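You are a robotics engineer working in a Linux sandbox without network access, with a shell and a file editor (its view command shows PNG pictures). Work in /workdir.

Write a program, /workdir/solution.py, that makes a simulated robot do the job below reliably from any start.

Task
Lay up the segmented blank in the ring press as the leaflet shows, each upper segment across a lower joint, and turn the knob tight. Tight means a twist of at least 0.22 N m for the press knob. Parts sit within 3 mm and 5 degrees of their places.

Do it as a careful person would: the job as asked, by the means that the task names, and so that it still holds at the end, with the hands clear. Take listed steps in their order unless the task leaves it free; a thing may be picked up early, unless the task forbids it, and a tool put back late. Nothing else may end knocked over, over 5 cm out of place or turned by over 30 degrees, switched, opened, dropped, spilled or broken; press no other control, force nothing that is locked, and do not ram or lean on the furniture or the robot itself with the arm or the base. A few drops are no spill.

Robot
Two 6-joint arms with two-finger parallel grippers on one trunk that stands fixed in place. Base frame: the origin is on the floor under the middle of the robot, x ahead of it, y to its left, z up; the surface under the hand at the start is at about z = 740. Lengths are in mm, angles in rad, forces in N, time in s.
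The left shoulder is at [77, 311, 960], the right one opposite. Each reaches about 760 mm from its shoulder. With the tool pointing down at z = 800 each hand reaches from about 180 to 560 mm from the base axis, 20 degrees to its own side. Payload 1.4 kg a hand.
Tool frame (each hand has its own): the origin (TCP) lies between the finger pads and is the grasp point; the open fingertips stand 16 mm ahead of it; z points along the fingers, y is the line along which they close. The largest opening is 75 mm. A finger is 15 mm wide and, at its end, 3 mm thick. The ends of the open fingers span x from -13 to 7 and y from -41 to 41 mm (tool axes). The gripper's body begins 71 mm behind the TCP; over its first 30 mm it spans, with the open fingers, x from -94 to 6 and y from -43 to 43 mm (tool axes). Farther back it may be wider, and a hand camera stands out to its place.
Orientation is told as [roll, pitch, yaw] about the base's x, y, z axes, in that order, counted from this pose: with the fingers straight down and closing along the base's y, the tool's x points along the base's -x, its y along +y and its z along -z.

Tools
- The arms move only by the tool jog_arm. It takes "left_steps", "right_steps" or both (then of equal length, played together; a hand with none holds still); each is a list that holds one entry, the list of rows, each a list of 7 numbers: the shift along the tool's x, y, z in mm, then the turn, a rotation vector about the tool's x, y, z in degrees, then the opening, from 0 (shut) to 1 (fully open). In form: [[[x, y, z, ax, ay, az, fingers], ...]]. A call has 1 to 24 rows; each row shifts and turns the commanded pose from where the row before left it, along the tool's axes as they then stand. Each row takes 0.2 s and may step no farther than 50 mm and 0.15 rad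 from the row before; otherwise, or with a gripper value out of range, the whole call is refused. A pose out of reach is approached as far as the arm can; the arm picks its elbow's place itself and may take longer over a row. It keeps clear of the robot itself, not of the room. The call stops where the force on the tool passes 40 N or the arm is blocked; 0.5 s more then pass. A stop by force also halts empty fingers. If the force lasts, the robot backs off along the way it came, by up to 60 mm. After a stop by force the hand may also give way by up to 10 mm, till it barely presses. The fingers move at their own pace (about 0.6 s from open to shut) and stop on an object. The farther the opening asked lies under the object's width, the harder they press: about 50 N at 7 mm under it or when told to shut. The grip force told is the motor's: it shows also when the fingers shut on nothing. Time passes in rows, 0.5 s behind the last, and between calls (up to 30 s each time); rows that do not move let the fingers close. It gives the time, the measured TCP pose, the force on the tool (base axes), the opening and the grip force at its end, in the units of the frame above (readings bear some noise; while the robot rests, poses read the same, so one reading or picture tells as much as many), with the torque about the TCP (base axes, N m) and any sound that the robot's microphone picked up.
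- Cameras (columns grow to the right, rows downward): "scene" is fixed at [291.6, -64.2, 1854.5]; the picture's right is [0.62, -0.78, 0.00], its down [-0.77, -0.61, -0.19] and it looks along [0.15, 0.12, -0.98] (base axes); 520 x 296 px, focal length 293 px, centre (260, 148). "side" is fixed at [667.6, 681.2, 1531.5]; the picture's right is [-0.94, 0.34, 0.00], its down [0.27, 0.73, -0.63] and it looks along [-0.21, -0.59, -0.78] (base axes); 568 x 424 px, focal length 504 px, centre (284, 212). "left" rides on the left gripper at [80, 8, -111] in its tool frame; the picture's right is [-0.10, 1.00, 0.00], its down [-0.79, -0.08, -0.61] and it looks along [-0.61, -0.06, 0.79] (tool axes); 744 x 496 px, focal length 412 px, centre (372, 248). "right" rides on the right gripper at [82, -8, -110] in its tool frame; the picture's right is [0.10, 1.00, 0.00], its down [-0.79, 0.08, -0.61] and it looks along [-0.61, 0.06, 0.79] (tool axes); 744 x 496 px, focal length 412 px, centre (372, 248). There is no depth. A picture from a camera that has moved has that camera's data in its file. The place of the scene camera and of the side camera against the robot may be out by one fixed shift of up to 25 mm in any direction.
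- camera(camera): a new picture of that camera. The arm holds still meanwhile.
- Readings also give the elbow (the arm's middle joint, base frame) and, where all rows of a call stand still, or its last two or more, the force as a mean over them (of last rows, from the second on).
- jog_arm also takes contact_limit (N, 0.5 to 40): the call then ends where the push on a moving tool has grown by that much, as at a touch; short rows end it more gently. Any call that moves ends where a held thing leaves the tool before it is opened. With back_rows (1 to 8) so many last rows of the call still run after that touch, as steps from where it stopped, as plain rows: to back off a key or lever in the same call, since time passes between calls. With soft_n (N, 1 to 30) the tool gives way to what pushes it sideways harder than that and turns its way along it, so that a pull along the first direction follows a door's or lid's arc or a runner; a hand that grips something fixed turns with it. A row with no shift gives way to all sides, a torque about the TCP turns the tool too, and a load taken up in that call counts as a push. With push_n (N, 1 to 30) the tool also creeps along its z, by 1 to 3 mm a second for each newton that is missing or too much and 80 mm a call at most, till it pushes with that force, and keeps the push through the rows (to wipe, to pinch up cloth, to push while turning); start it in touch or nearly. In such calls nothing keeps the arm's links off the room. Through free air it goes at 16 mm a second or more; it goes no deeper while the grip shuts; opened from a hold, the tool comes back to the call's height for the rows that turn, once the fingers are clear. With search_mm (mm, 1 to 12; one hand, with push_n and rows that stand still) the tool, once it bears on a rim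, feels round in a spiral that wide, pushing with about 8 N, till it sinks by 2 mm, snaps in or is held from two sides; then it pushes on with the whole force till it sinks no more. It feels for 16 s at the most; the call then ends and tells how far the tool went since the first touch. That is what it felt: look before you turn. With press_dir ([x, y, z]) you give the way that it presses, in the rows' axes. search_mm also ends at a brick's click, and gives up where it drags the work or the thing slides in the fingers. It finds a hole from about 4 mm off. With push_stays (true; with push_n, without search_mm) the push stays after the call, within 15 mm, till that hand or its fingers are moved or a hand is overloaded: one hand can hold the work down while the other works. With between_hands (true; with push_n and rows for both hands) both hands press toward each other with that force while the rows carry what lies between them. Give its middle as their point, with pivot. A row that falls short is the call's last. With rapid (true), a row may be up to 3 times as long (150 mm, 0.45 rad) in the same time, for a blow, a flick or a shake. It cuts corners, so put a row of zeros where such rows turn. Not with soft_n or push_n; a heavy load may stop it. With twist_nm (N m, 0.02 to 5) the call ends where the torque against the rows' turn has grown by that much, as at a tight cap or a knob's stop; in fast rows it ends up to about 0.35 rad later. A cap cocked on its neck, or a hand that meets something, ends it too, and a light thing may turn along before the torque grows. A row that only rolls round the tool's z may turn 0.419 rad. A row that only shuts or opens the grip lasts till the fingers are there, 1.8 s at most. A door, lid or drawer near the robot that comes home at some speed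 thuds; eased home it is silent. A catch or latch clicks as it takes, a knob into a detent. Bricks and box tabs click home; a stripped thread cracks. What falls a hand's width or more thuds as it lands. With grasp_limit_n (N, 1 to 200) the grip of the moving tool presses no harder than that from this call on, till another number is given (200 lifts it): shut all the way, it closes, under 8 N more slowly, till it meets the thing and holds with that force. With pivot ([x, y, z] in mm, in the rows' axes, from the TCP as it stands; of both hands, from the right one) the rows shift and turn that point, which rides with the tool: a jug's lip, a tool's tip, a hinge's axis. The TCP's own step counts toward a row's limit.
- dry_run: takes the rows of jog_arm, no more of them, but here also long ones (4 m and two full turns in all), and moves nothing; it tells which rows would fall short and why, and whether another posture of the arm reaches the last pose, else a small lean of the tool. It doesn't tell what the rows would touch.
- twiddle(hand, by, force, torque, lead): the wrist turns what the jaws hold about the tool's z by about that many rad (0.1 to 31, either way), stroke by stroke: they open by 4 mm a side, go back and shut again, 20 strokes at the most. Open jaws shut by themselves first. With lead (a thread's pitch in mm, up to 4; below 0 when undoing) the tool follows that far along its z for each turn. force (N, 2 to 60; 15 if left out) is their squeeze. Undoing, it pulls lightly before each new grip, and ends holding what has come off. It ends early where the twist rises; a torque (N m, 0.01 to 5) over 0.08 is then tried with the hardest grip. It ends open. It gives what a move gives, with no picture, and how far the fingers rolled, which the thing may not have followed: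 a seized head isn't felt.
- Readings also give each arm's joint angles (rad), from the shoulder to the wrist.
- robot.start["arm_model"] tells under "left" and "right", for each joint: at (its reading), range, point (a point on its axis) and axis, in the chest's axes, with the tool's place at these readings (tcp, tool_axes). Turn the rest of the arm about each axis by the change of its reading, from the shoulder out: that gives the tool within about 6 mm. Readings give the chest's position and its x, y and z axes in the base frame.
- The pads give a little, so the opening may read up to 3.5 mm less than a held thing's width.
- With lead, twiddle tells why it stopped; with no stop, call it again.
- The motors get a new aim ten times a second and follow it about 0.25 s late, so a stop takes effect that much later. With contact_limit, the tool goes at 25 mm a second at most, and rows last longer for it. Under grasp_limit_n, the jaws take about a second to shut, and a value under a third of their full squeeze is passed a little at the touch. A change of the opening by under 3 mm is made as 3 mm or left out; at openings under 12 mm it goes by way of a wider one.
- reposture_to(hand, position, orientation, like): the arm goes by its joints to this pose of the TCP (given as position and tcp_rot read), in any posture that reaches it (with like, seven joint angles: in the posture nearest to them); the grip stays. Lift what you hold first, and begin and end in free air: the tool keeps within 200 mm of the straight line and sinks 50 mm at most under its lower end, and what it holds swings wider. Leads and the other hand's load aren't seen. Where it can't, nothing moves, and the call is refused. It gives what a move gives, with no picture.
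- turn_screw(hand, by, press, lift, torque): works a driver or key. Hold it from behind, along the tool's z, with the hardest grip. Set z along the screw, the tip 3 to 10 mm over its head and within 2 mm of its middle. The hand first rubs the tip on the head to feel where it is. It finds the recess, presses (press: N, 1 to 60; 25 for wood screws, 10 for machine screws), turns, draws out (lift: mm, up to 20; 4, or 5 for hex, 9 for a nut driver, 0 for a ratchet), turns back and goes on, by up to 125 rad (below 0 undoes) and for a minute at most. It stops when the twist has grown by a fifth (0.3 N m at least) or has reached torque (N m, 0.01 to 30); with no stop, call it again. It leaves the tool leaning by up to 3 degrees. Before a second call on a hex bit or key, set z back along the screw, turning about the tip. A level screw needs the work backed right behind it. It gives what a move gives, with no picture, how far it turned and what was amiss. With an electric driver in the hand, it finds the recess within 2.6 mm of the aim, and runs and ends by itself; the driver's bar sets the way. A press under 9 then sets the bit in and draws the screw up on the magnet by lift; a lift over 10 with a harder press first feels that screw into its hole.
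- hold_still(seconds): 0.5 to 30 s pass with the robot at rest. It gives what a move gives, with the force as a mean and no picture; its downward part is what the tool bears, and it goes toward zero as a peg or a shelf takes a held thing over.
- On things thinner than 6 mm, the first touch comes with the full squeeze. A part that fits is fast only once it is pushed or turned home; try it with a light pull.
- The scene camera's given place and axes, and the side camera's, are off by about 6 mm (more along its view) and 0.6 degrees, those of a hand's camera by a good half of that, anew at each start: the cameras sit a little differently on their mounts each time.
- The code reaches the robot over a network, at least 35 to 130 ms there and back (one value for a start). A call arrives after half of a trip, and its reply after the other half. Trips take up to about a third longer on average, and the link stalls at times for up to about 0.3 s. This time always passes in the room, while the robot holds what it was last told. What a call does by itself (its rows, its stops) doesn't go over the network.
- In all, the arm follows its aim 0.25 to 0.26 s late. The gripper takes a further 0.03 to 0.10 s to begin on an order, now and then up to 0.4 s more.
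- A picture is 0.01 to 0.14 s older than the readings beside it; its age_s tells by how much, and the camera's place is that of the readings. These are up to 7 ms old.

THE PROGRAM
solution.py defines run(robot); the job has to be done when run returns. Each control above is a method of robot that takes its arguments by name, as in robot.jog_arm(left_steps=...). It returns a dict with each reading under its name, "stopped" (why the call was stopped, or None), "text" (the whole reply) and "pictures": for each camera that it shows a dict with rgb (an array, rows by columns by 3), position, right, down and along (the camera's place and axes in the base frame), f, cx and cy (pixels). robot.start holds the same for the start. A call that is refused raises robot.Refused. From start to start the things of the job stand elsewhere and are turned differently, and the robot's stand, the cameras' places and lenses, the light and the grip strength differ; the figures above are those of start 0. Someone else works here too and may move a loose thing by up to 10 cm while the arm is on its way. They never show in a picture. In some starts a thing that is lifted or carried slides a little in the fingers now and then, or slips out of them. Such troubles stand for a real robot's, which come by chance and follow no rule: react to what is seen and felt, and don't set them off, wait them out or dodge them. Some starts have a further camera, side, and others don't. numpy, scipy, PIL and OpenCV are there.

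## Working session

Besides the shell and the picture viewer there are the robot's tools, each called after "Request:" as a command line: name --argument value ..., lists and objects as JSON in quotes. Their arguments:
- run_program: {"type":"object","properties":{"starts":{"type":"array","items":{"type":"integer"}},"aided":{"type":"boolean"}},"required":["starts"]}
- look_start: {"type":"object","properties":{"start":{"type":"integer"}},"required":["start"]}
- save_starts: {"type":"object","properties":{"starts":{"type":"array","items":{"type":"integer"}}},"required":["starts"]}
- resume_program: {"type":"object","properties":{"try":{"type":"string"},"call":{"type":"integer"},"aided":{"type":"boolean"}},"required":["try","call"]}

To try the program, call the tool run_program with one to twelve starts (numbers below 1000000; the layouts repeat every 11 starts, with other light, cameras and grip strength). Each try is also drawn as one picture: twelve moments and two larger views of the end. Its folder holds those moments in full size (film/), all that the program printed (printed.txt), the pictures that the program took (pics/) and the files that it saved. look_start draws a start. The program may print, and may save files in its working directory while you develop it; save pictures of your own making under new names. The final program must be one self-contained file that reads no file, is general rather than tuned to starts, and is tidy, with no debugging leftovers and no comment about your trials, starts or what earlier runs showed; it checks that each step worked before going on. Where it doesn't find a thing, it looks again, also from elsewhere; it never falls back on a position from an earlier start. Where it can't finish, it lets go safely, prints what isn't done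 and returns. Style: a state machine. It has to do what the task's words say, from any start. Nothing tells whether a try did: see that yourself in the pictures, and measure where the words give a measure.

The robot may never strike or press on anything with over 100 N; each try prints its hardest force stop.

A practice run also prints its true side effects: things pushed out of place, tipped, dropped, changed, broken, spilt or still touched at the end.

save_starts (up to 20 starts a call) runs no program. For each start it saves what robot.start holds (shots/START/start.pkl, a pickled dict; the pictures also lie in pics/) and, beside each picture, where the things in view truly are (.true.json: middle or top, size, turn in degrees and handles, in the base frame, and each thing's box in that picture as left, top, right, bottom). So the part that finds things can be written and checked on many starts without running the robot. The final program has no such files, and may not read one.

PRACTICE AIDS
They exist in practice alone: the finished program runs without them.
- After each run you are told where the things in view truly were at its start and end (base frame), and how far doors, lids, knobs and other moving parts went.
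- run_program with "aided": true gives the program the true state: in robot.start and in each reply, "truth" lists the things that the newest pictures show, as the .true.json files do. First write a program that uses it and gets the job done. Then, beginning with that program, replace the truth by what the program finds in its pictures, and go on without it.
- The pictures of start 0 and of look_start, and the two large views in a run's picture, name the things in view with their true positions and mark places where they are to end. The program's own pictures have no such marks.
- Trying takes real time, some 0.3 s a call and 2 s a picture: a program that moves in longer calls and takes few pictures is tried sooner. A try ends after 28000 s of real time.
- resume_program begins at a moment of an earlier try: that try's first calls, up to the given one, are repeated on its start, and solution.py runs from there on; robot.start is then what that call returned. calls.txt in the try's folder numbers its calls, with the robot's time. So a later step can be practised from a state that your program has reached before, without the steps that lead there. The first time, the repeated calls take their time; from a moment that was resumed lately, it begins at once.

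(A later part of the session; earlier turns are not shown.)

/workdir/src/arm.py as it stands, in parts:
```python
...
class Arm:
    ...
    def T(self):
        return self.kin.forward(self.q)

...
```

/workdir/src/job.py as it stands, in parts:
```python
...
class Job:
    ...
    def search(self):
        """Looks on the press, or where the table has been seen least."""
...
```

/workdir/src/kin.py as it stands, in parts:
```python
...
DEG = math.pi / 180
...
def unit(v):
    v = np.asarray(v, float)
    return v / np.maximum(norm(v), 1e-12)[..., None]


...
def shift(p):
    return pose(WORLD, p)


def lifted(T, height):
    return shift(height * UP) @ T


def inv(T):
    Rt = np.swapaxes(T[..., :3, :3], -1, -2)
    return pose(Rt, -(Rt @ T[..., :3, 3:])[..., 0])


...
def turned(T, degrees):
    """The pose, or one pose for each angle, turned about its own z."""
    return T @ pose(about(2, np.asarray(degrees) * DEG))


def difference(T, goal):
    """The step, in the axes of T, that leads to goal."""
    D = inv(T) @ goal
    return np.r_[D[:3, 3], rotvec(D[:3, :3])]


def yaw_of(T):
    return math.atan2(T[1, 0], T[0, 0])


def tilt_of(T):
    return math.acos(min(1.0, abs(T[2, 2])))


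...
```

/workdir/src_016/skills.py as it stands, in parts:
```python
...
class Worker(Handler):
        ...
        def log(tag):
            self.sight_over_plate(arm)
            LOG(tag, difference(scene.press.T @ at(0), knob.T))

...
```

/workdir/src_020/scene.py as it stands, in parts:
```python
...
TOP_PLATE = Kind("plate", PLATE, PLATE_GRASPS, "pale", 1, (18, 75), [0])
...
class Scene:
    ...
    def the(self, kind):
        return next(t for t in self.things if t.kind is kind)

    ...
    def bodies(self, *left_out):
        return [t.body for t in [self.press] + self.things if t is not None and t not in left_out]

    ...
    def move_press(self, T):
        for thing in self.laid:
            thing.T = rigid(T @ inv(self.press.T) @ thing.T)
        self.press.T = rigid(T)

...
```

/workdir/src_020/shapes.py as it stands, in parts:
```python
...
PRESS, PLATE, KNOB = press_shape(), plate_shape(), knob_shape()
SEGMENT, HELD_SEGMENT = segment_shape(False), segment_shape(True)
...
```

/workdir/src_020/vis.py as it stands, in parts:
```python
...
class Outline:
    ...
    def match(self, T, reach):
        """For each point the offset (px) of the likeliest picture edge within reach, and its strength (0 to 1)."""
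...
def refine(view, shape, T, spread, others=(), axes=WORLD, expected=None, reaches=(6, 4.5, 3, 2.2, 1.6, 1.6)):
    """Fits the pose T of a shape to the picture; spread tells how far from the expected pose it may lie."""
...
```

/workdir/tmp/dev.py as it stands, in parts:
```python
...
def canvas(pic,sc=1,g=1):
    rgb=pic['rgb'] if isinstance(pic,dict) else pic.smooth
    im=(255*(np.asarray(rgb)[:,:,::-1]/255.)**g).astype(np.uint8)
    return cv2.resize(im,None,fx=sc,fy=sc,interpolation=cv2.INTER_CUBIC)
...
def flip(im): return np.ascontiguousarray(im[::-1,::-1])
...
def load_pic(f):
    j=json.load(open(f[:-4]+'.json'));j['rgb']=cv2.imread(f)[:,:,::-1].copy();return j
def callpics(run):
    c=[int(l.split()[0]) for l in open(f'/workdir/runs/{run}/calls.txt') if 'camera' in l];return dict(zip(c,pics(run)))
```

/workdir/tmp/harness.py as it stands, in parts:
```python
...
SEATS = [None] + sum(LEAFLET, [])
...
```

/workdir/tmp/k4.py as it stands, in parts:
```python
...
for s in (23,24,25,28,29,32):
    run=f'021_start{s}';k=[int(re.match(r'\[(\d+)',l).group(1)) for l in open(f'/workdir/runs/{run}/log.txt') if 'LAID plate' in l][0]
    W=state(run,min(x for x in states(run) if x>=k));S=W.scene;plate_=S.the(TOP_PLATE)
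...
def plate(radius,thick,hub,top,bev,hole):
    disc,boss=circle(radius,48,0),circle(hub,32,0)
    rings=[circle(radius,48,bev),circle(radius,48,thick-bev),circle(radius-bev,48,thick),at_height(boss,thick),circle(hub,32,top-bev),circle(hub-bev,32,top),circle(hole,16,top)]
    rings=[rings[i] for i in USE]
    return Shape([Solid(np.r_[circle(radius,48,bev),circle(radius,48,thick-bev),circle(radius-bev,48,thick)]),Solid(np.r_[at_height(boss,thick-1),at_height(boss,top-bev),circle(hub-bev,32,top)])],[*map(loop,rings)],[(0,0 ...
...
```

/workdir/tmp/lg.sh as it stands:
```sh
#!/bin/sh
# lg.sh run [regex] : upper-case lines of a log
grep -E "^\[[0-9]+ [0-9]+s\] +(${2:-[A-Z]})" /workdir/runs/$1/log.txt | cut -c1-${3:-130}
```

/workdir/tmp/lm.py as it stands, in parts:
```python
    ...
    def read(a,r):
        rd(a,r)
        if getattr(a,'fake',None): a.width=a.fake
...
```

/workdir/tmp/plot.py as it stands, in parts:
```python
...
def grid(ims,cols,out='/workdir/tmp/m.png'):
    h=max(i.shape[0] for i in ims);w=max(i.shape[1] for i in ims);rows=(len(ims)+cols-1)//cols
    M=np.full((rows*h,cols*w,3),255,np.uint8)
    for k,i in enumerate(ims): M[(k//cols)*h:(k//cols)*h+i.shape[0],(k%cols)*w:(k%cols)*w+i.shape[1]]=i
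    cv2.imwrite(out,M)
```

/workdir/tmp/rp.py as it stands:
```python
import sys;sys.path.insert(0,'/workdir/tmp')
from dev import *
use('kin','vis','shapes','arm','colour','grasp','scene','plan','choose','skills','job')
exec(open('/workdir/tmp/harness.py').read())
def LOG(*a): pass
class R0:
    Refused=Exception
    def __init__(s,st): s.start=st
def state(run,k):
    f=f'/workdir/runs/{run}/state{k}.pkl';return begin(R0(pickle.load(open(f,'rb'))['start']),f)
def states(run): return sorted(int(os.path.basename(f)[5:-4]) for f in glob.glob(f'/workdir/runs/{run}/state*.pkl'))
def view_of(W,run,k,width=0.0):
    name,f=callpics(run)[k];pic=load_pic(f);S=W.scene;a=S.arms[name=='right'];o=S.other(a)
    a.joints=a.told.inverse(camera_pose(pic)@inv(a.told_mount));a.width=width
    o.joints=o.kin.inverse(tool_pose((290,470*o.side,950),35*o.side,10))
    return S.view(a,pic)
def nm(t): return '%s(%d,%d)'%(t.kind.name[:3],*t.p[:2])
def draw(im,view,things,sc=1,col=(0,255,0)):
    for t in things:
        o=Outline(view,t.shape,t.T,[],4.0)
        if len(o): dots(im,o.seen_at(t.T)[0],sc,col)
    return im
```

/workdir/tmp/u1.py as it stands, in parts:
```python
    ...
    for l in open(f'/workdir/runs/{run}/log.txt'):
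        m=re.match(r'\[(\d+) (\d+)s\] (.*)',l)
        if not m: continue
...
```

View /workdir/tmp/m.png

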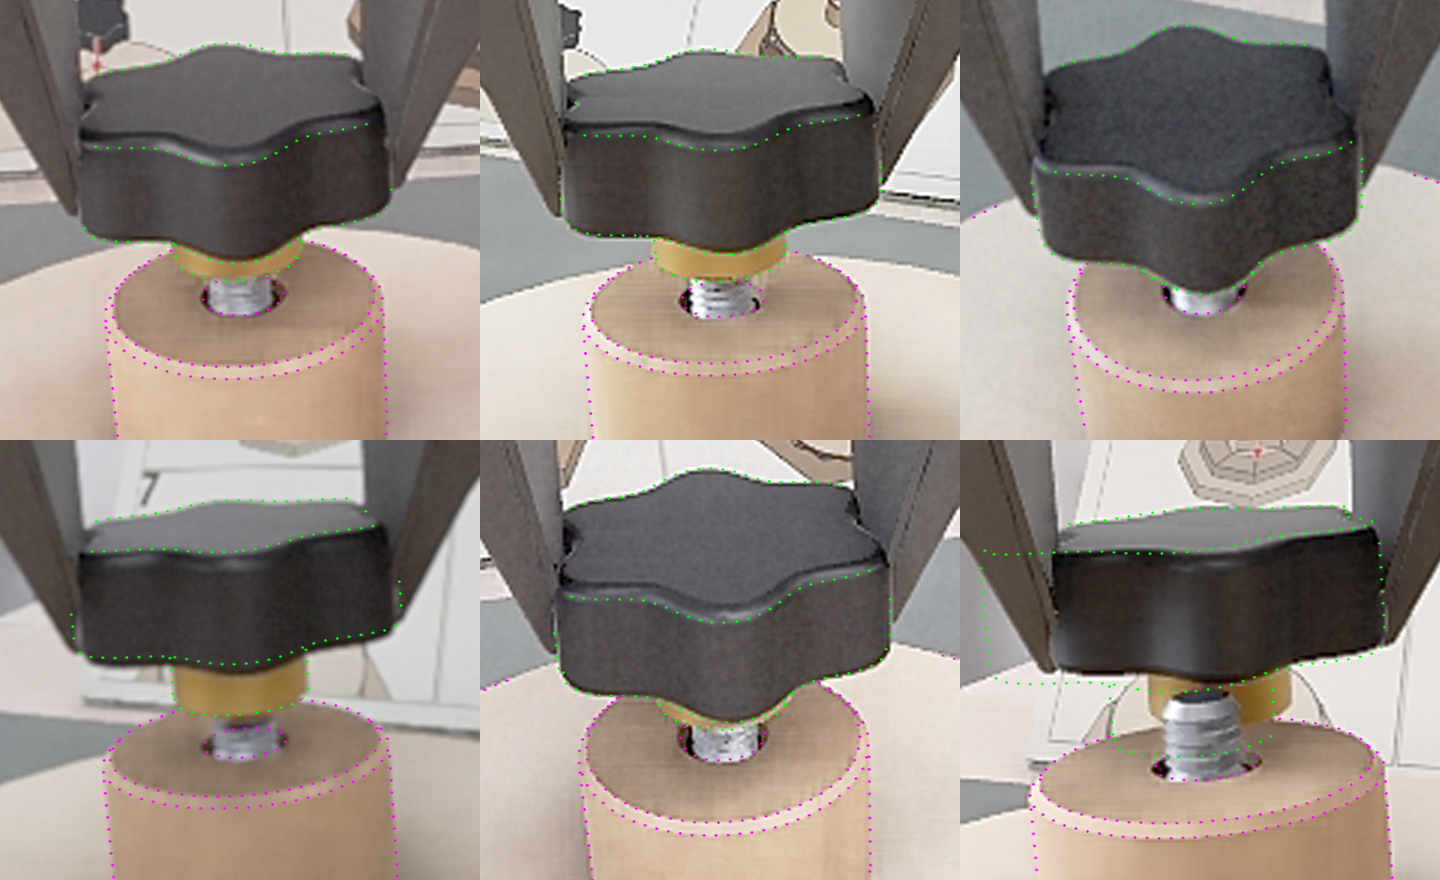

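```bash
cd /workdir; for s in 23 25; do tmp/lg.sh 021_start$s 'STROKE|PROBE' 400 | awk '{ if ($3=="PROBE") print substr($0,1,330); else if ($3=="STROKE") {gsub(/[][]/," "); printf "%s z%s t%s d%s | ", $1,$6,$10,$12} else print }'; echo; done; grep insp runs/021_start28/log.txt | tail -8 | cut -c1-150
```

```text
[880 1404s] STROKES right 33 90 120
891 z11.6 t-23 d96 | 896 z10.6 t1 d19 | 904 z11.3 t-19 d14 | 911 z11. t-31 d4 | 918 z11.5 t-34 d2 | 925 z11.3 t-35 d2 | 932 z11.6 t-38 d2 | 939 z11.5 t-39 d6 | 946 z10.8 t-44 d2 | 953 z11.2 t-43 d29 | 959 z10.7 t-13 d105 | 967 z10.3 t5 d124 | 973 z9.7 t1 d23 | 980 z10.3 t-21 d28 | 987 z9.7 t-47 d70 | 994 z9.9 t4 d24 | 1001 z10. t-17 d28 | 1009 z10. t-45 d72 | 1015 z8.9 t4 d30 | 1022 z9. t-21 d28 | 1031 z8.8 t-48 d69 | 1038 z8.8 t7 d124 | 1045 z8.2 t2 d23 | 1051 z8.6 t-18 d12 | 1057 z8.6 t-27 d4 | 1063 z8.4 t-30 d3 | 1070 z8.3 t-35 d2 | 1077 z8.2 t-38 d2 | 1084 z8.1 t-39 d29 | 1091 z7.7 t-6 d113 | 1097 z7.3 t3 d123 | 1104 z6.8 t0 d25 | 1110 z7.2 t-24 d4 | 1116 z7.3 t-26 d2 | 1122 z7.4 t-27 d3 | 1128 z7.6 t-30 d7 | [1150 1989s] PROBE 0 0 [  0.8  -1.7   6.9  -0.3  -1.  -69. ] 0.0:10/0 1.4:8/-1 2.9:7/0 4.4:11/-1 5.8:6/0 7.3:9/0 8.9:7/0 10.2:9/0 11.8:9/0 13.3:7/0 15.0:11/0 16.2:8/0 18.0:7/0 19.2:8/-1 20.8:10/0 22.4:10/0
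[1174 2023s] PROBE 1 1 [  0.9  -1.5   6.7  -0.3  -1.  -69.2] 0.3:10/1 1.4:11/1 3.1:12/0 4.2:13/0 5.9:11/1 7.6:11/1 8.7:11/0 10.2:7/0 11.7:11/0 13.1:13/0 14.4:12/-1 16.2:11/0 17.7:13/0 19.1:16/0 20.4:12/0 22.0:12/0
[1196 2050s] PROBE 1 14 [  0.5   0.3   6.8  -0.1  -1.1 -90.8] 1.2:10/4 2.7:9/4 4.1:7/4 5.7:7/4 6.8:13/5 8.4:14/4 10.2:9/4 11.1:11/3 12.4:10/5 13.5:11/5 15.1:10/5 16.5:10/4 18.1:14/4 19.6:14/4 21.0:9/3 22.5:10/4
[1198 2051s] PROBE end [  -0.4   -1.4    6.6    0.1   -1.2 -112.8]

[925 1472s] STROKES left 20 10 120
933 z11. t0 d120 | 939 z10.5 t0 d119 | 945 z10.1 t1 d120 | 951 z9.7 t1 d120 | 958 z9.2 t2 d121 | 964 z8.8 t1 d121 | 970 z8.5 t1 d120 | 975 z8.1 t1 d121 | 980 z7.6 t1 d119 | 986 z7.1 t1 d120 | 991 z6.7 t1 d120 | 997 z6.2 t1 d120 | 1003 z5.9 t2 d121 | 1009 z5.5 t0 d119 | 1014 z5. t2 d101 | 1021 z4.8 t-40 d1 | 1029 z4.8 t-40 d5 | 1036 z5. t-46 d28 | 1042 z4.8 t-13 d4 | 1048 z4.8 t-16 d1 | 1054 z4.7 t-17 d4 | 1060 z4.8 t-20 d27 | 1067 z4.9 t-48 d2 | 1074 z4.9 t10 d0 | 1080 z4.8 t10 d0 | 1086 z4.9 t10 d1 | 1092 z4.8 t9 d1 | 1099 z4.8 t8 d1 | 1105 z4.7 t7 d1 | 1111 z4.8 t6 d1 | 1116 z4.7 t5 d1 | 1121 z4.7 t4 d0 | 1126 z4.8 t3 d0 | 1132 z4.7 t3 d1 | 1138 z4.8 t2 d0 | 1143 z4.7 t1 d1 | 
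[633 1024s] insp 12 0.89 0.65 [-0.8 -0.2 -0.  -0.  -0.   0.2] 0.84 0.26 [-0.7  0.1 -0.1  0.  -0.   0.2]
[633 1024s] insp 13 0.67 0.42 [ 0.4  1.7  0.  -0.   0.  -0.6] 0.83 0.61 [-2.2  0.1  1.2  0.1  1.2  0.9]
[633 1024s] insp 10 0.91 0.67 [ 0.2  0.8 -0.   0.1 -0.  -0.1] 0.89 0.42 [ 0.2  0.7 -0.1 -0.   0.  -0.1]
[633 1024s] insp 15 0.73 0.42 [-0.5  0.2  1.2 -2.3  1.6  0.8] 0.86 0.83 [ 0.7  0.7 -0.2 -0.1 -0.1  1.2]
[633 1024s] insp 11 0.86 0.80 [ 0.8  1.2  0.6 -2.  -0.   0.5] 0.86 0.98 [-0.   1.4 -0.2 -0.1  0.1 -0.4]
[633 1024s] insp 16 0.83 0.49 [-0.2  0.9  0.   0.   0.   0.2] 0.85 0.46 [-1.7  1.   0.   0.  -0.   0.2]
[633 1024s] insp 14 0.73 0.82 [ 0.8  0.5 -0.  -0.1  0.   0.2] 0.79 0.53 [-1.1  1.1  0.9 -2.8 -4.1  0.3]
[633 1024s] insp 9 0.84 0.45 [ 0.1  0.4 -0.  -0.  -0.   0. ] 0.90 0.36 [-0.   0.4  0.   0.1 -0.  -0.1]
```

```bash
cd /workdir/tmp; cat > k7.py <<'E'
from rp import *
import sys
run=sys.argv[1];ims=[];cp=callpics(run)
for k in map(int,sys.argv[2].split(',')):
    k=min(cp,key=lambda c:abs(c-k));im=flip(canvas(load_pic(cp[k][1]),1,.8))[170:496,90:654];cv2.putText(im,str(k),(4,16),0,.6,(0,255,255),2);ims.append(im)
grid(ims,3)
E
python3 k7.py 021_start28 724,827,878,890,900,915,927,941,961
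```

```text
(no output)
```

View /workdir/tmp/m.png

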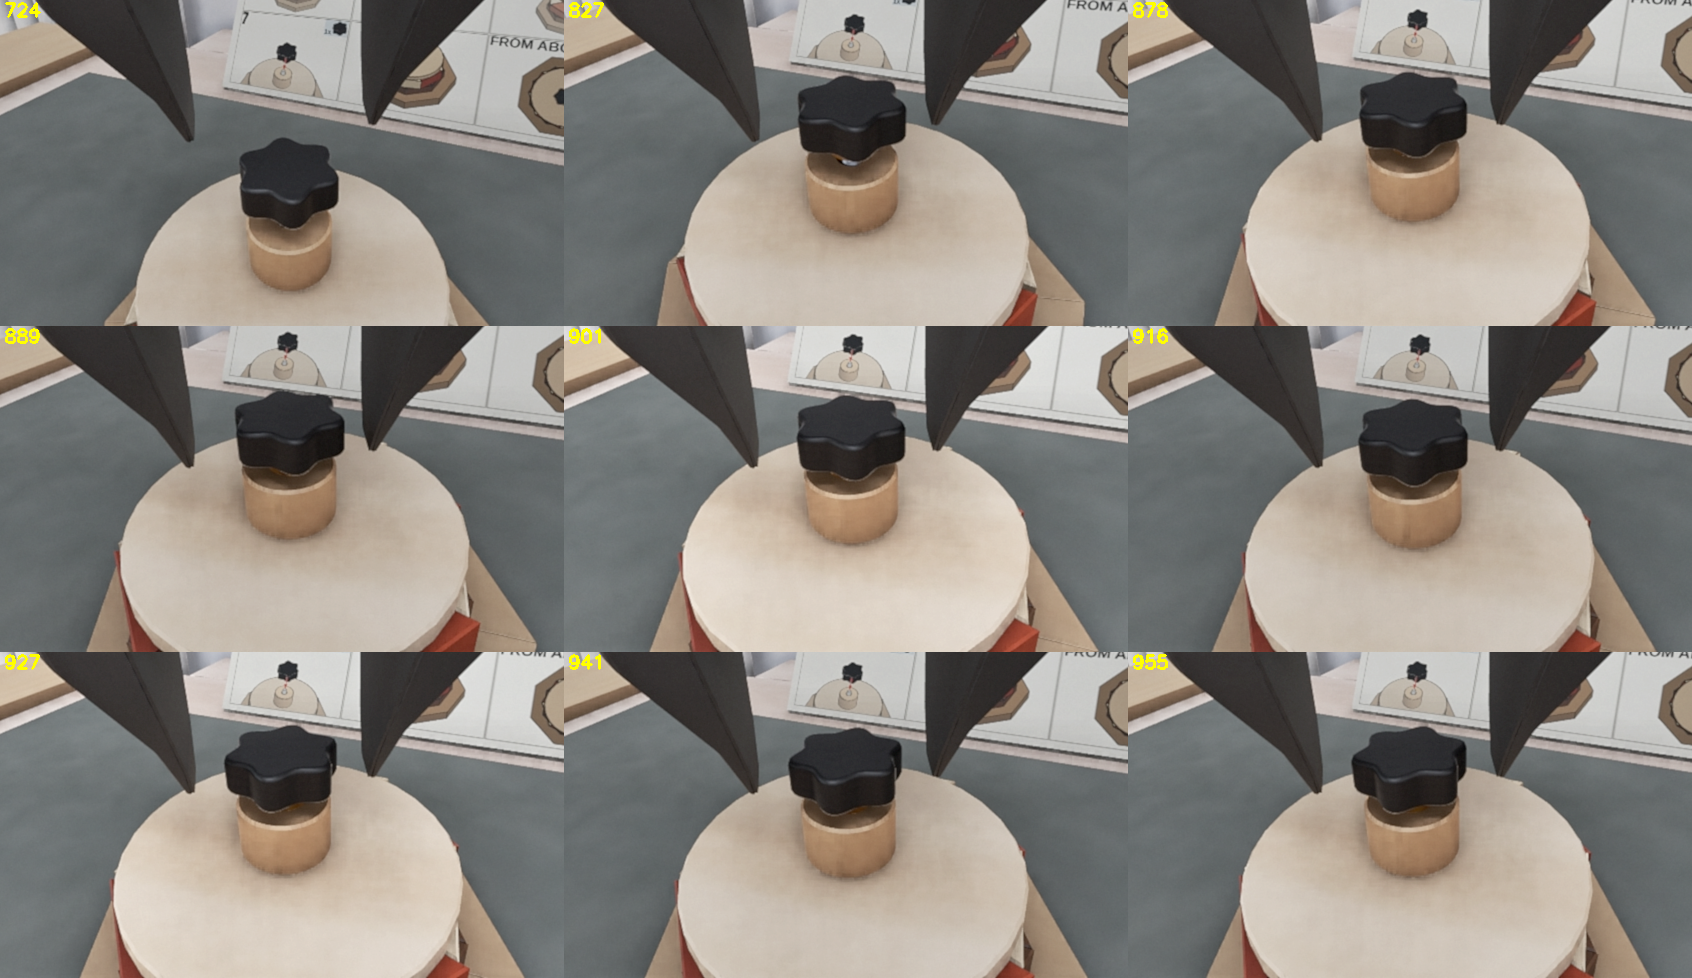

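```bash
cd /workdir/tmp; cat > k8.py <<'E'
from rp import *
import re,sys
run=sys.argv[1];L=open(f'/workdir/runs/{run}/log.txt').read().split('\n')
k0=[int(re.match(r'\[(\d+)',l).group(1)) for l in L if 'LAID plate' in l][0]
W=state(run,min(x for x in states(run) if x>=k0));S=W.scene;plate=S.the(TOP_PLATE);plate.T=lifted(plate.T,-1)
ups=sorted([t for t in S.laid if t.seat.layer==1],key=lambda t:SEATS.index(t.seat))
def rel(t): return difference(S.press.T@t.seat.T,t.T)
print('state',[ (SEATS.index(t.seat),rel(t)[:2].round(1).tolist()) for t in ups])
ks=[(int(re.match(r'\[(\d+) (\d+)',l).group(1)),int(re.match(r'\[(\d+) (\d+)',l).group(2))) for l in L if re.search(r'\] (plate q|LAID plate)',l)]
ims=[]
for n,(k,tm) in enumerate(ks):
    if n%int(sys.argv[2]): continue
    v=view_of(W,run,k,50.0)
    g=[shift(unit(plate.p-v.eye)*d)@plate.T for d in (0,-4,4,-8,8)];K0=(KNOB.solids,lifted(plate.T,35),1)
    f=search(v,PLATE,g,40,(10,10,4,1,1,.1),[K0],keep=5)
    if f.quality<.5: continue
    D=f.T@inv(plate.T);S.move_press(D@S.press.T)
    p=search(v,PRESS,list(turned(S.press.T,(0,-3,-8))),3,(.7,.7,.3,.2,.2,5),S.bodies(S.press,plate)+[(PLATE.solids,f.T,.5)])
    if p.quality>.4: S.move_press(p.T)
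    plate.T=f.T
    out=[]
    for t in ups:
        oth=S.bodies(t);ax=(S.press.T@t.seat.T)[:3,:3]
        r=max((refine(v,SEGMENT,t.T@shift((0,o,0)),(1,2,.1,.1,.1,2),oth,ax,reaches=(4,3,2.2,1.6)) for o in (0,1.5,3)),key=lambda f:f.quality)
        if r.quality>.5 and r.seen>.1: t.T=r.T;out.append('%d:%.1f,%.1f,%.0f'%(SEATS.index(t.seat),*rel(t)[:2],rel(t)[5]/DEG))
    print(k,tm,'%.2f %.2f yaw %.1f tilt %.1f'%(f.quality,p.quality,yaw_of(S.press.T)/DEG,tilt_of(f.T)/DEG),*out)
E
python3 k8.py 021_start28 2;  python3 k8.py 021_start25 4
```

```text
state [(9, [0.1, 0.4]), (10, [0.2, 0.8]), (11, [0.3, 1.3]), (12, [-0.8, -0.2]), (13, [-1.8, 0.3]), (14, [0.3, 0.7]), (15, [0.6, 0.7]), (16, [-0.9, 0.9])]
678 1082 0.76 0.82 yaw 0.3 tilt 0.3 10:-0.0,1.2,-0 11:0.9,1.4,-1 13:-1.6,1.1,1 14:0.1,1.2,2
692 1107 0.75 0.61 yaw 1.3 tilt 0.1
700 1118 0.76 0.41 yaw 1.5 tilt 0.1
708 1128 0.75 0.39 yaw 1.5 tilt 0.1
714 1136 0.73 0.59 yaw -0.2 tilt 0.1 15:0.4,0.2,1
718 1146 0.71 0.67 yaw -0.4 tilt 0.2 11:0.5,1.2,-1
726 1159 0.76 0.75 yaw -0.5 tilt 0.1 15:0.6,0.2,1
738 1183 0.77 0.75 yaw -1.9 tilt 0.1 14:0.6,1.9,-3
751 1210 0.76 0.76 yaw -2.3 tilt 0.1 14:0.6,2.6,-4 15:1.1,-0.1,1
768 1247 0.79 0.75 yaw -2.4 tilt 0.1 14:0.6,2.1,-4
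782 1272 0.76 0.76 yaw -2.6 tilt 0.1 14:0.3,2.4,-4
797 1300 0.77 0.77 yaw -2.6 tilt 0.1 14:0.3,2.7,-5 15:1.4,-0.2,0
814 1335 0.77 0.75 yaw -3.0 tilt 0.2 14:0.2,2.7,-5 15:1.3,-0.2,0
827 1368 0.78 0.77 yaw -5.2 tilt 0.1 14:0.5,1.8,-3 15:1.4,-0.2,0
840 1399 0.76 0.76 yaw -8.1 tilt 0.1 14:0.7,0.6,-1
853 1431 0.76 0.79 yaw -9.2 tilt 0.1 14:0.7,0.1,0
866 1464 0.75 0.83 yaw -11.6 tilt 0.0 14:0.7,0.5,-0
878 1496 0.73 0.82 yaw -12.4 tilt 0.1 14:0.7,1.1,-1
889 1530 0.75 0.82 yaw -14.8 tilt 0.1 14:-0.0,2.0,-0
901 1543 0.73 0.80 yaw -15.5 tilt 0.1 14:-0.0,1.9,-0
911 1554 0.75 0.77 yaw -16.0 tilt 0.1 14:-0.0,1.7,-0
921 1570 0.71 0.82 yaw -16.7 tilt 0.1
934 1591 0.74 0.80 yaw -17.2 tilt 0.1 14:-0.0,1.7,-0
948 1614 0.75 0.81 yaw -18.2 tilt 0.1 14:-0.0,1.7,-0
state [(9, [0.5, 1.3]), (10, [0.6, -0.5]), (11, [-0.4, 1.0]), (12, [-1.1, 0.4]), (13, [-0.5, -2.1]), (14, [0.5, -0.1]), (15, [-2.0, -0.4]), (16, [0.3, 1.3])]
746 1155 0.79 0.76 yaw 24.1 tilt 0.2 9:0.3,2.3,1 10:0.2,1.2,-1 11:-0.5,1.0,0 14:0.3,0.4,1
764 1186 0.75 0.74 yaw 23.7 tilt 0.1
777 1214 0.78 0.77 yaw 24.3 tilt 0.2
793 1227 0.80 0.78 yaw 24.5 tilt 0.2 15:-2.0,-1.4,2
804 1253 0.77 0.74 yaw 24.9 tilt 0.1
813 1266 0.78 0.75 yaw 25.7 tilt 0.1 11:0.5,0.8,-0
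827 1294 0.74 0.77 yaw 25.1 tilt 0.1
839 1320 0.74 0.74 yaw 25.2 tilt 0.1 15:-1.2,-0.5,1
883 1405 0.76 0.75 yaw 24.8 tilt 0.2
891 1416 0.78 0.77 yaw 26.1 tilt 0.1 9:0.7,2.0,0 13:0.1,0.3,-0
904 1442 0.80 0.75 yaw 26.5 tilt 0.4 12:-1.9,2.2,-0
918 1458 0.77 0.76 yaw 26.6 tilt 0.1 15:-1.2,0.1,0
930 1480 0.78 0.79 yaw 26.2 tilt 0.0 15:-1.2,0.3,0
954 1542 0.77 0.83 yaw 24.4 tilt 0.1 15:-3.0,0.3,0
978 1603 0.75 0.81 yaw 23.6 tilt 0.1 15:-3.5,0.5,0
1000 1668 0.73 0.74 yaw 22.8 tilt 0.1 15:-4.7,4.6,-0
1024 1729 0.73 0.76 yaw 21.3 tilt 0.0 15:-5.6,6.9,-0
1051 1783 0.71 0.80 yaw 20.5 tilt 0.1 15:-5.4,6.8,-0
1077 1834 0.75 0.77 yaw 4.4 tilt 0.1 15:-5.0,7.0,-0
1102 1865 0.70 0.80 yaw 2.3 tilt 0.1 15:-4.5,7.3,-0
1124 1891 0.71 0.80 yaw -0.2 tilt 0.1 12:-1.9,0.9,-1 15:-4.7,7.4,-0
```

```bash
cd /workdir; cat src/plan.py | sed -n 1,123p; cat build.sh; cat tmp/lm.py | head -50
```

```text
# --------------------------------------------------------------------------- free room and ways through it

# Furniture: the robot's own bench in the base frame; mat, leaflet stand, boards and cloth around the press's home.
BENCH = box((-150, 190), (-430, 430), (700, 895))
SURROUNDINGS = [box((-MAT_HALF[0], MAT_HALF[0]), (-MAT_HALF[1], MAT_HALF[1]), (-30, 0)),
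                Solid([(x, y, z) for y in (-340, 340) for x, z in ((182, -9), (380, 270), (380, -9))]),
                box((-60, 300), (462, 700), (-30, 16)), box((-60, 300), (-700, -462), (-30, 16)),
                box((-290, -60), (-700, -490), (-30, 45))]


def hand_dots(side):
    """Points over the hand with the fingers shut, the room each needs, and the way each moves as they open."""
    parts = [(s, 13.0, 5.0, 0) for s in PALM] + [(s, 13.0, 3.0, 0) for s in CAMERA[side]]
    for way, (tip, root) in FINGERS.items():
        parts += [(tip, 4.5, 0.0, way), (root, 8.0, 1.5, way)]
    dots = [s.surface(spacing) for s, spacing, _, _ in parts]
    room, ways = (np.concatenate([np.full(len(d), part[i]) for d, part in zip(dots, parts)]) for i in (2, 3))
    return np.concatenate(dots), room, np.outer(ways, (0, 0.5, 0))


HAND_DOTS = {side: hand_dots(side) for side in (1, -1)}
FAR, LIFT = 28.0, 32.0


class Room:
    """The obstacles as they stand, for asking how near a hand comes to them."""

    def __init__(self, scene, arm, left_out=(), added=()):
        self.arm = arm
        bodies = scene.bodies(arm.held, *left_out) + list(added) + [([BENCH], np.eye(4), 0)]
        bodies += [([s], scene.home, 0) for s in SURROUNDINGS]
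        self.solids = [(s, inv(T)) for solids, T, _ in bodies for s in solids]
        corners = [apply(T, s.corners) for solids, T, _ in bodies for s in solids]
        self.low = np.array([c.min(0) for c in corners]) - FAR
        self.high = np.array([c.max(0) for c in corners]) + FAR

    def gaps(self, pts):
        """The distance of each point from the nearest obstacle, up to FAR."""
        flat = pts.reshape(-1, 3)
        out = np.minimum(flat[:, 2] - TABLE_Z, FAR)
        x, y, z = flat.T.copy()
        for i in np.flatnonzero(((self.low < flat.max(0)) & (self.high > flat.min(0))).all(1)):
            (solid, back), low, high = self.solids[i], self.low[i], self.high[i]
            near = np.flatnonzero((z < high[2]) & (y > low[1]) & (y < high[1]) & (x > low[0]) & (x < high[0]))
            if len(near):
                out[near] = np.minimum(out[near], solid.distance(apply(back, flat[near])))
        return out.reshape(pts.shape[:-1])

    def clearance(self, T, width, load=None):
        """The room to spare around the hand, and the points it carries, at each pose of a stack."""
        dots, room, ways = HAND_DOTS[self.arm.side]
        dots = dots + ways * width
        if load is not None:
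            dots, room = np.r_[dots, load], np.r_[room, np.zeros(len(load))]
        return np.concatenate([(self.gaps(apply(T[i:i + 100], dots)) - room).min(-1) for i in range(0, len(T), 100)])

    def reach(self, T):
        """How well the arm reaches the poses and the air above them: 0 for not at all, 1 for easily."""
        ease = np.minimum(*(self.arm.ease(self.arm.kin.inverse(lifted(T, height))) for height in (0, LIFT)))
        return np.clip((ease - 3) / 17, 0, 1)

    def space(self, T, opening, enough=2.2):
        """How freely the open hand comes down to the pose: 0 for not at all, 1 for easily."""
        return np.clip(self.clearance(np.array([lifted(T, height) for height in (0, LIFT / 2, LIFT)]), opening).min() / enough, 0, 1)

    def rate(self, T, grasps):
        """For each grasp, how well it takes a thing at the pose."""
        tools = T @ grasps.T
        rating = self.reach(tools)
        for i in np.flatnonzero(rating):
            rating[i] = min(rating[i], self.space(tools[i], grasps.opening[i]))
        return rating

    def raised(self, q, height):
        """The joints for the same pose higher up, and drawn in where it would be out of reach."""
        kin = self.arm.kin
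        inward = -np.array([math.cos(q[0]), math.sin(q[0]), 0.0])
        qs = kin.inverse(shift(height * UP + np.outer(np.arange(0, 90, 6), inward)) @ kin.forward(q))
        fit = self.arm.ease(qs) > min(self.arm.ease(q), 6.0) - 1.0
        return qs[fit.argmax()] if fit.any() else q - [0, height / 500, 0, 0, 0, 0]

    def way(self, goal, width, load=None):
        """Joint waypoints to the goal: the lowest way that keeps well clear of everything."""
        kin, start = self.arm.kin, self.arm.q
        heights = kin.forward(np.array([start, goal]))[:, 2, 3]
        spare = self.clearance(kin.forward(np.array([start, goal])), width, load)
        best = (-math.inf,)
        for level in (0, *(heights.min() + np.array([15, 30, 50, 75, 105, 140, 190]))):
            lifts = np.maximum(level - heights, 0)
            knots = np.array([start, self.raised(start, lifts[0]), self.raised(goal, lifts[1]), goal])
            counts = (4, int(np.abs(knots[2] - knots[1]).max() / (1.5 * DEG)) + 2, 4)
            T = kin.forward(np.concatenate([np.linspace(a, b, k) for a, b, k in zip(knots, knots[1:], counts)]))
            away, clearance = norm(T[:, None, :3, 3] - T[[0, -1], :3, 3]), self.clearance(T, width, load)
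            needed = np.minimum((spare - 1.5 + 0.1 * away).min(1), 12.0)
            wanted = np.minimum((spare - 1.5 + 0.5 * away).min(1), 20.0)
            safety, comfort = (clearance - needed).min(), (clearance - wanted)[4:-4].min()
            best = max(best, (2 * min(safety, 0) + min(comfort, 0), safety, knots[1:]), key=lambda entry: entry[0])
            if best[0] >= 0:
                break
        if best[1] < -6:
            raise Trouble(f"no free way for the {self.arm.name} arm")
        return best[2]

    def way_out(self, width):
        """Joint waypoints straight up to where the fingers may open or shut."""
        for height in range(int(LIFT), 130, 10):
            qs = np.array([self.raised(self.arm.q, h) for h in (height / 3, height)])
            if self.clearance(self.arm.kin.forward(qs[1:]), 0.0)[0] > 9 and self.clearance(self.arm.kin.forward(qs[1:]), width)[0] > 5:
                break
        return qs

    def viewpoint(self, spot, distance, turn, steepest, spin, opening):
        """Joints with which the camera looks down on the spot from that far, or None; turn is off the arm's line."""
        arm = self.arm
        heading = math.degrees(math.atan2(*(spot - arm.kin.base)[1::-1])) + turn
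        R = np.array([tool_pose((0, 0, 0), heading, slant - 27, spin) for slant in range(steepest, 76, 5)])
        aim = arm.mount[:3, 3] + distance * (arm.mount[:3, :3] @ unit((0, -0.12 if opening else -0.19, 1)))
        T = shift(spot) @ R @ shift(-aim)
        qs = arm.kin.inverse(T)
        fit = (arm.ease(qs) > 9) & (self.clearance(T, max(arm.width, opening)) > 14)
        return qs[fit.argmax()] if fit.any() else None
#!/bin/sh
cd /workdir; cat src/kin.py src/vis.py src/shapes.py src/arm.py src/colour.py src/grasp.py src/scene.py src/plan.py src/choose.py src/skills.py src/job.py "$@" > solution.py
# logic mock: ideal robot, perception stubbed, offline scene
import sys;sys.path.insert(0,'/workdir/tmp')
import mock,runpy,os,pickle,time,numpy as np
def go(n,tail):
    os.makedirs(f'/tmp/mock/start{n}',exist_ok=True);os.chdir(f'/tmp/mock/start{n}');open('log.txt','w')
    g={};exec(compile(open('/workdir/solution.py').read(),'solution.py','exec'),g);m=mock.Mock(n)
    Fit=g['Fit'];g['search']=lambda v,s,gs,*a,**k:Fit(gs[0],.9,1.);g['refine']=lambda v,s,T,*a,**k:Fit(T,.9,1.);g['find_mount']=lambda a,p:Fit(a.mount)
    L0=g['LOG'];g['LOG']=lambda t,*a:None if a and isinstance(a[0],g['View']) else L0(t,*a)
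    g['save']=lambda *a:None;g['LIMIT'][0]=3000
    def cal(W):
        S=W.scene;off,P=pickle.load(open(f'/workdir/tmp/off{n}.pkl','rb'));S.press=g['Thing'](g['RING_PRESS'],P);S.given=S.home=P;K={k.name:k for k in g['PARTS']}
        S.things=[g['Thing'](K[k],T,t) for k,T,t in pickle.load(open(f'/workdir/tmp/scene{n}.pkl','rb'))];return True
    g['Mover'].calibrate=cal;g['Scene'].take_stock=lambda s,v,thorough=False:None
    lo=g['Mover'].look_over
    def look_over(W,spot,forget=0,vary=0):
        lo(W,spot,0,vary)
        for t in W.scene.loose:
            if np.linalg.norm((t.p-spot)[:2])<30 and 0.5<abs(t.T[2,2])<.95:
                R=t.T[:3,:3]@g['about'](1,np.pi*(t.T[2,2]<0));t.T=g['pose'](g['about'](2,g['yaw_of'](R)),(*t.p[:2],760))
    g['Mover'].look_over=look_over
    grip=g['Arm'].grip;want=[0]
    def gr(a,o):
        grip(a,o)
        if o==0 and want[0]: a.fake=want[0];want[0]=0
        elif o>0: a.fake=None
        if getattr(a,'fake',None): a.width=a.fake
    rd=g['Arm'].read
    def read(a,r):
        rd(a,r)
        if getattr(a,'fake',None): a.width=a.fake
    g['Arm'].grip=gr;g['Arm'].read=read
    down=g['Handler'].reach_down
    def rdn(W,arm,thing,G,opening): down(W,arm,thing,G,opening);want[0]=8 if thing is W.scene.press else opening-17
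    g['Handler'].reach_down=rdn
    fl=g['Worker'].fit_laid;g['Worker'].fit_laid=lambda W,v,t:(Fit(W.scene.press.T@t.seat.T,.9,1),np.zeros(6),True)
    tk=g['Worker'].turn_knob;cnt=[0]
    def turn(W,arm,deg,drift,step):
        cnt[0]+=1;stop=cnt[0]>19;tk(W,arm,5 if stop else deg,drift,step);want[0]=36;return stop
    g['Worker'].turn_knob=turn
    ss=g['Worker'].sight_over_plate
    def sop(W,arm,reach=6):
        v=ss(W,arm,reach)
        if arm.held is not None and cnt[0]: arm.held.T=W.scene.press.T@g['LEAFLET'][-1][0].near(up=8)
        return v
    g['Worker'].sight_over_plate=sop
    t0=time.time();g['run'](m);print('mock',n,'t %.0f calls %d pics %d cpu %.0f'%(m.t,m.calls,m.pics,time.time()-t0))
for n in sys.argv[1:]: go(int(n),None)
```

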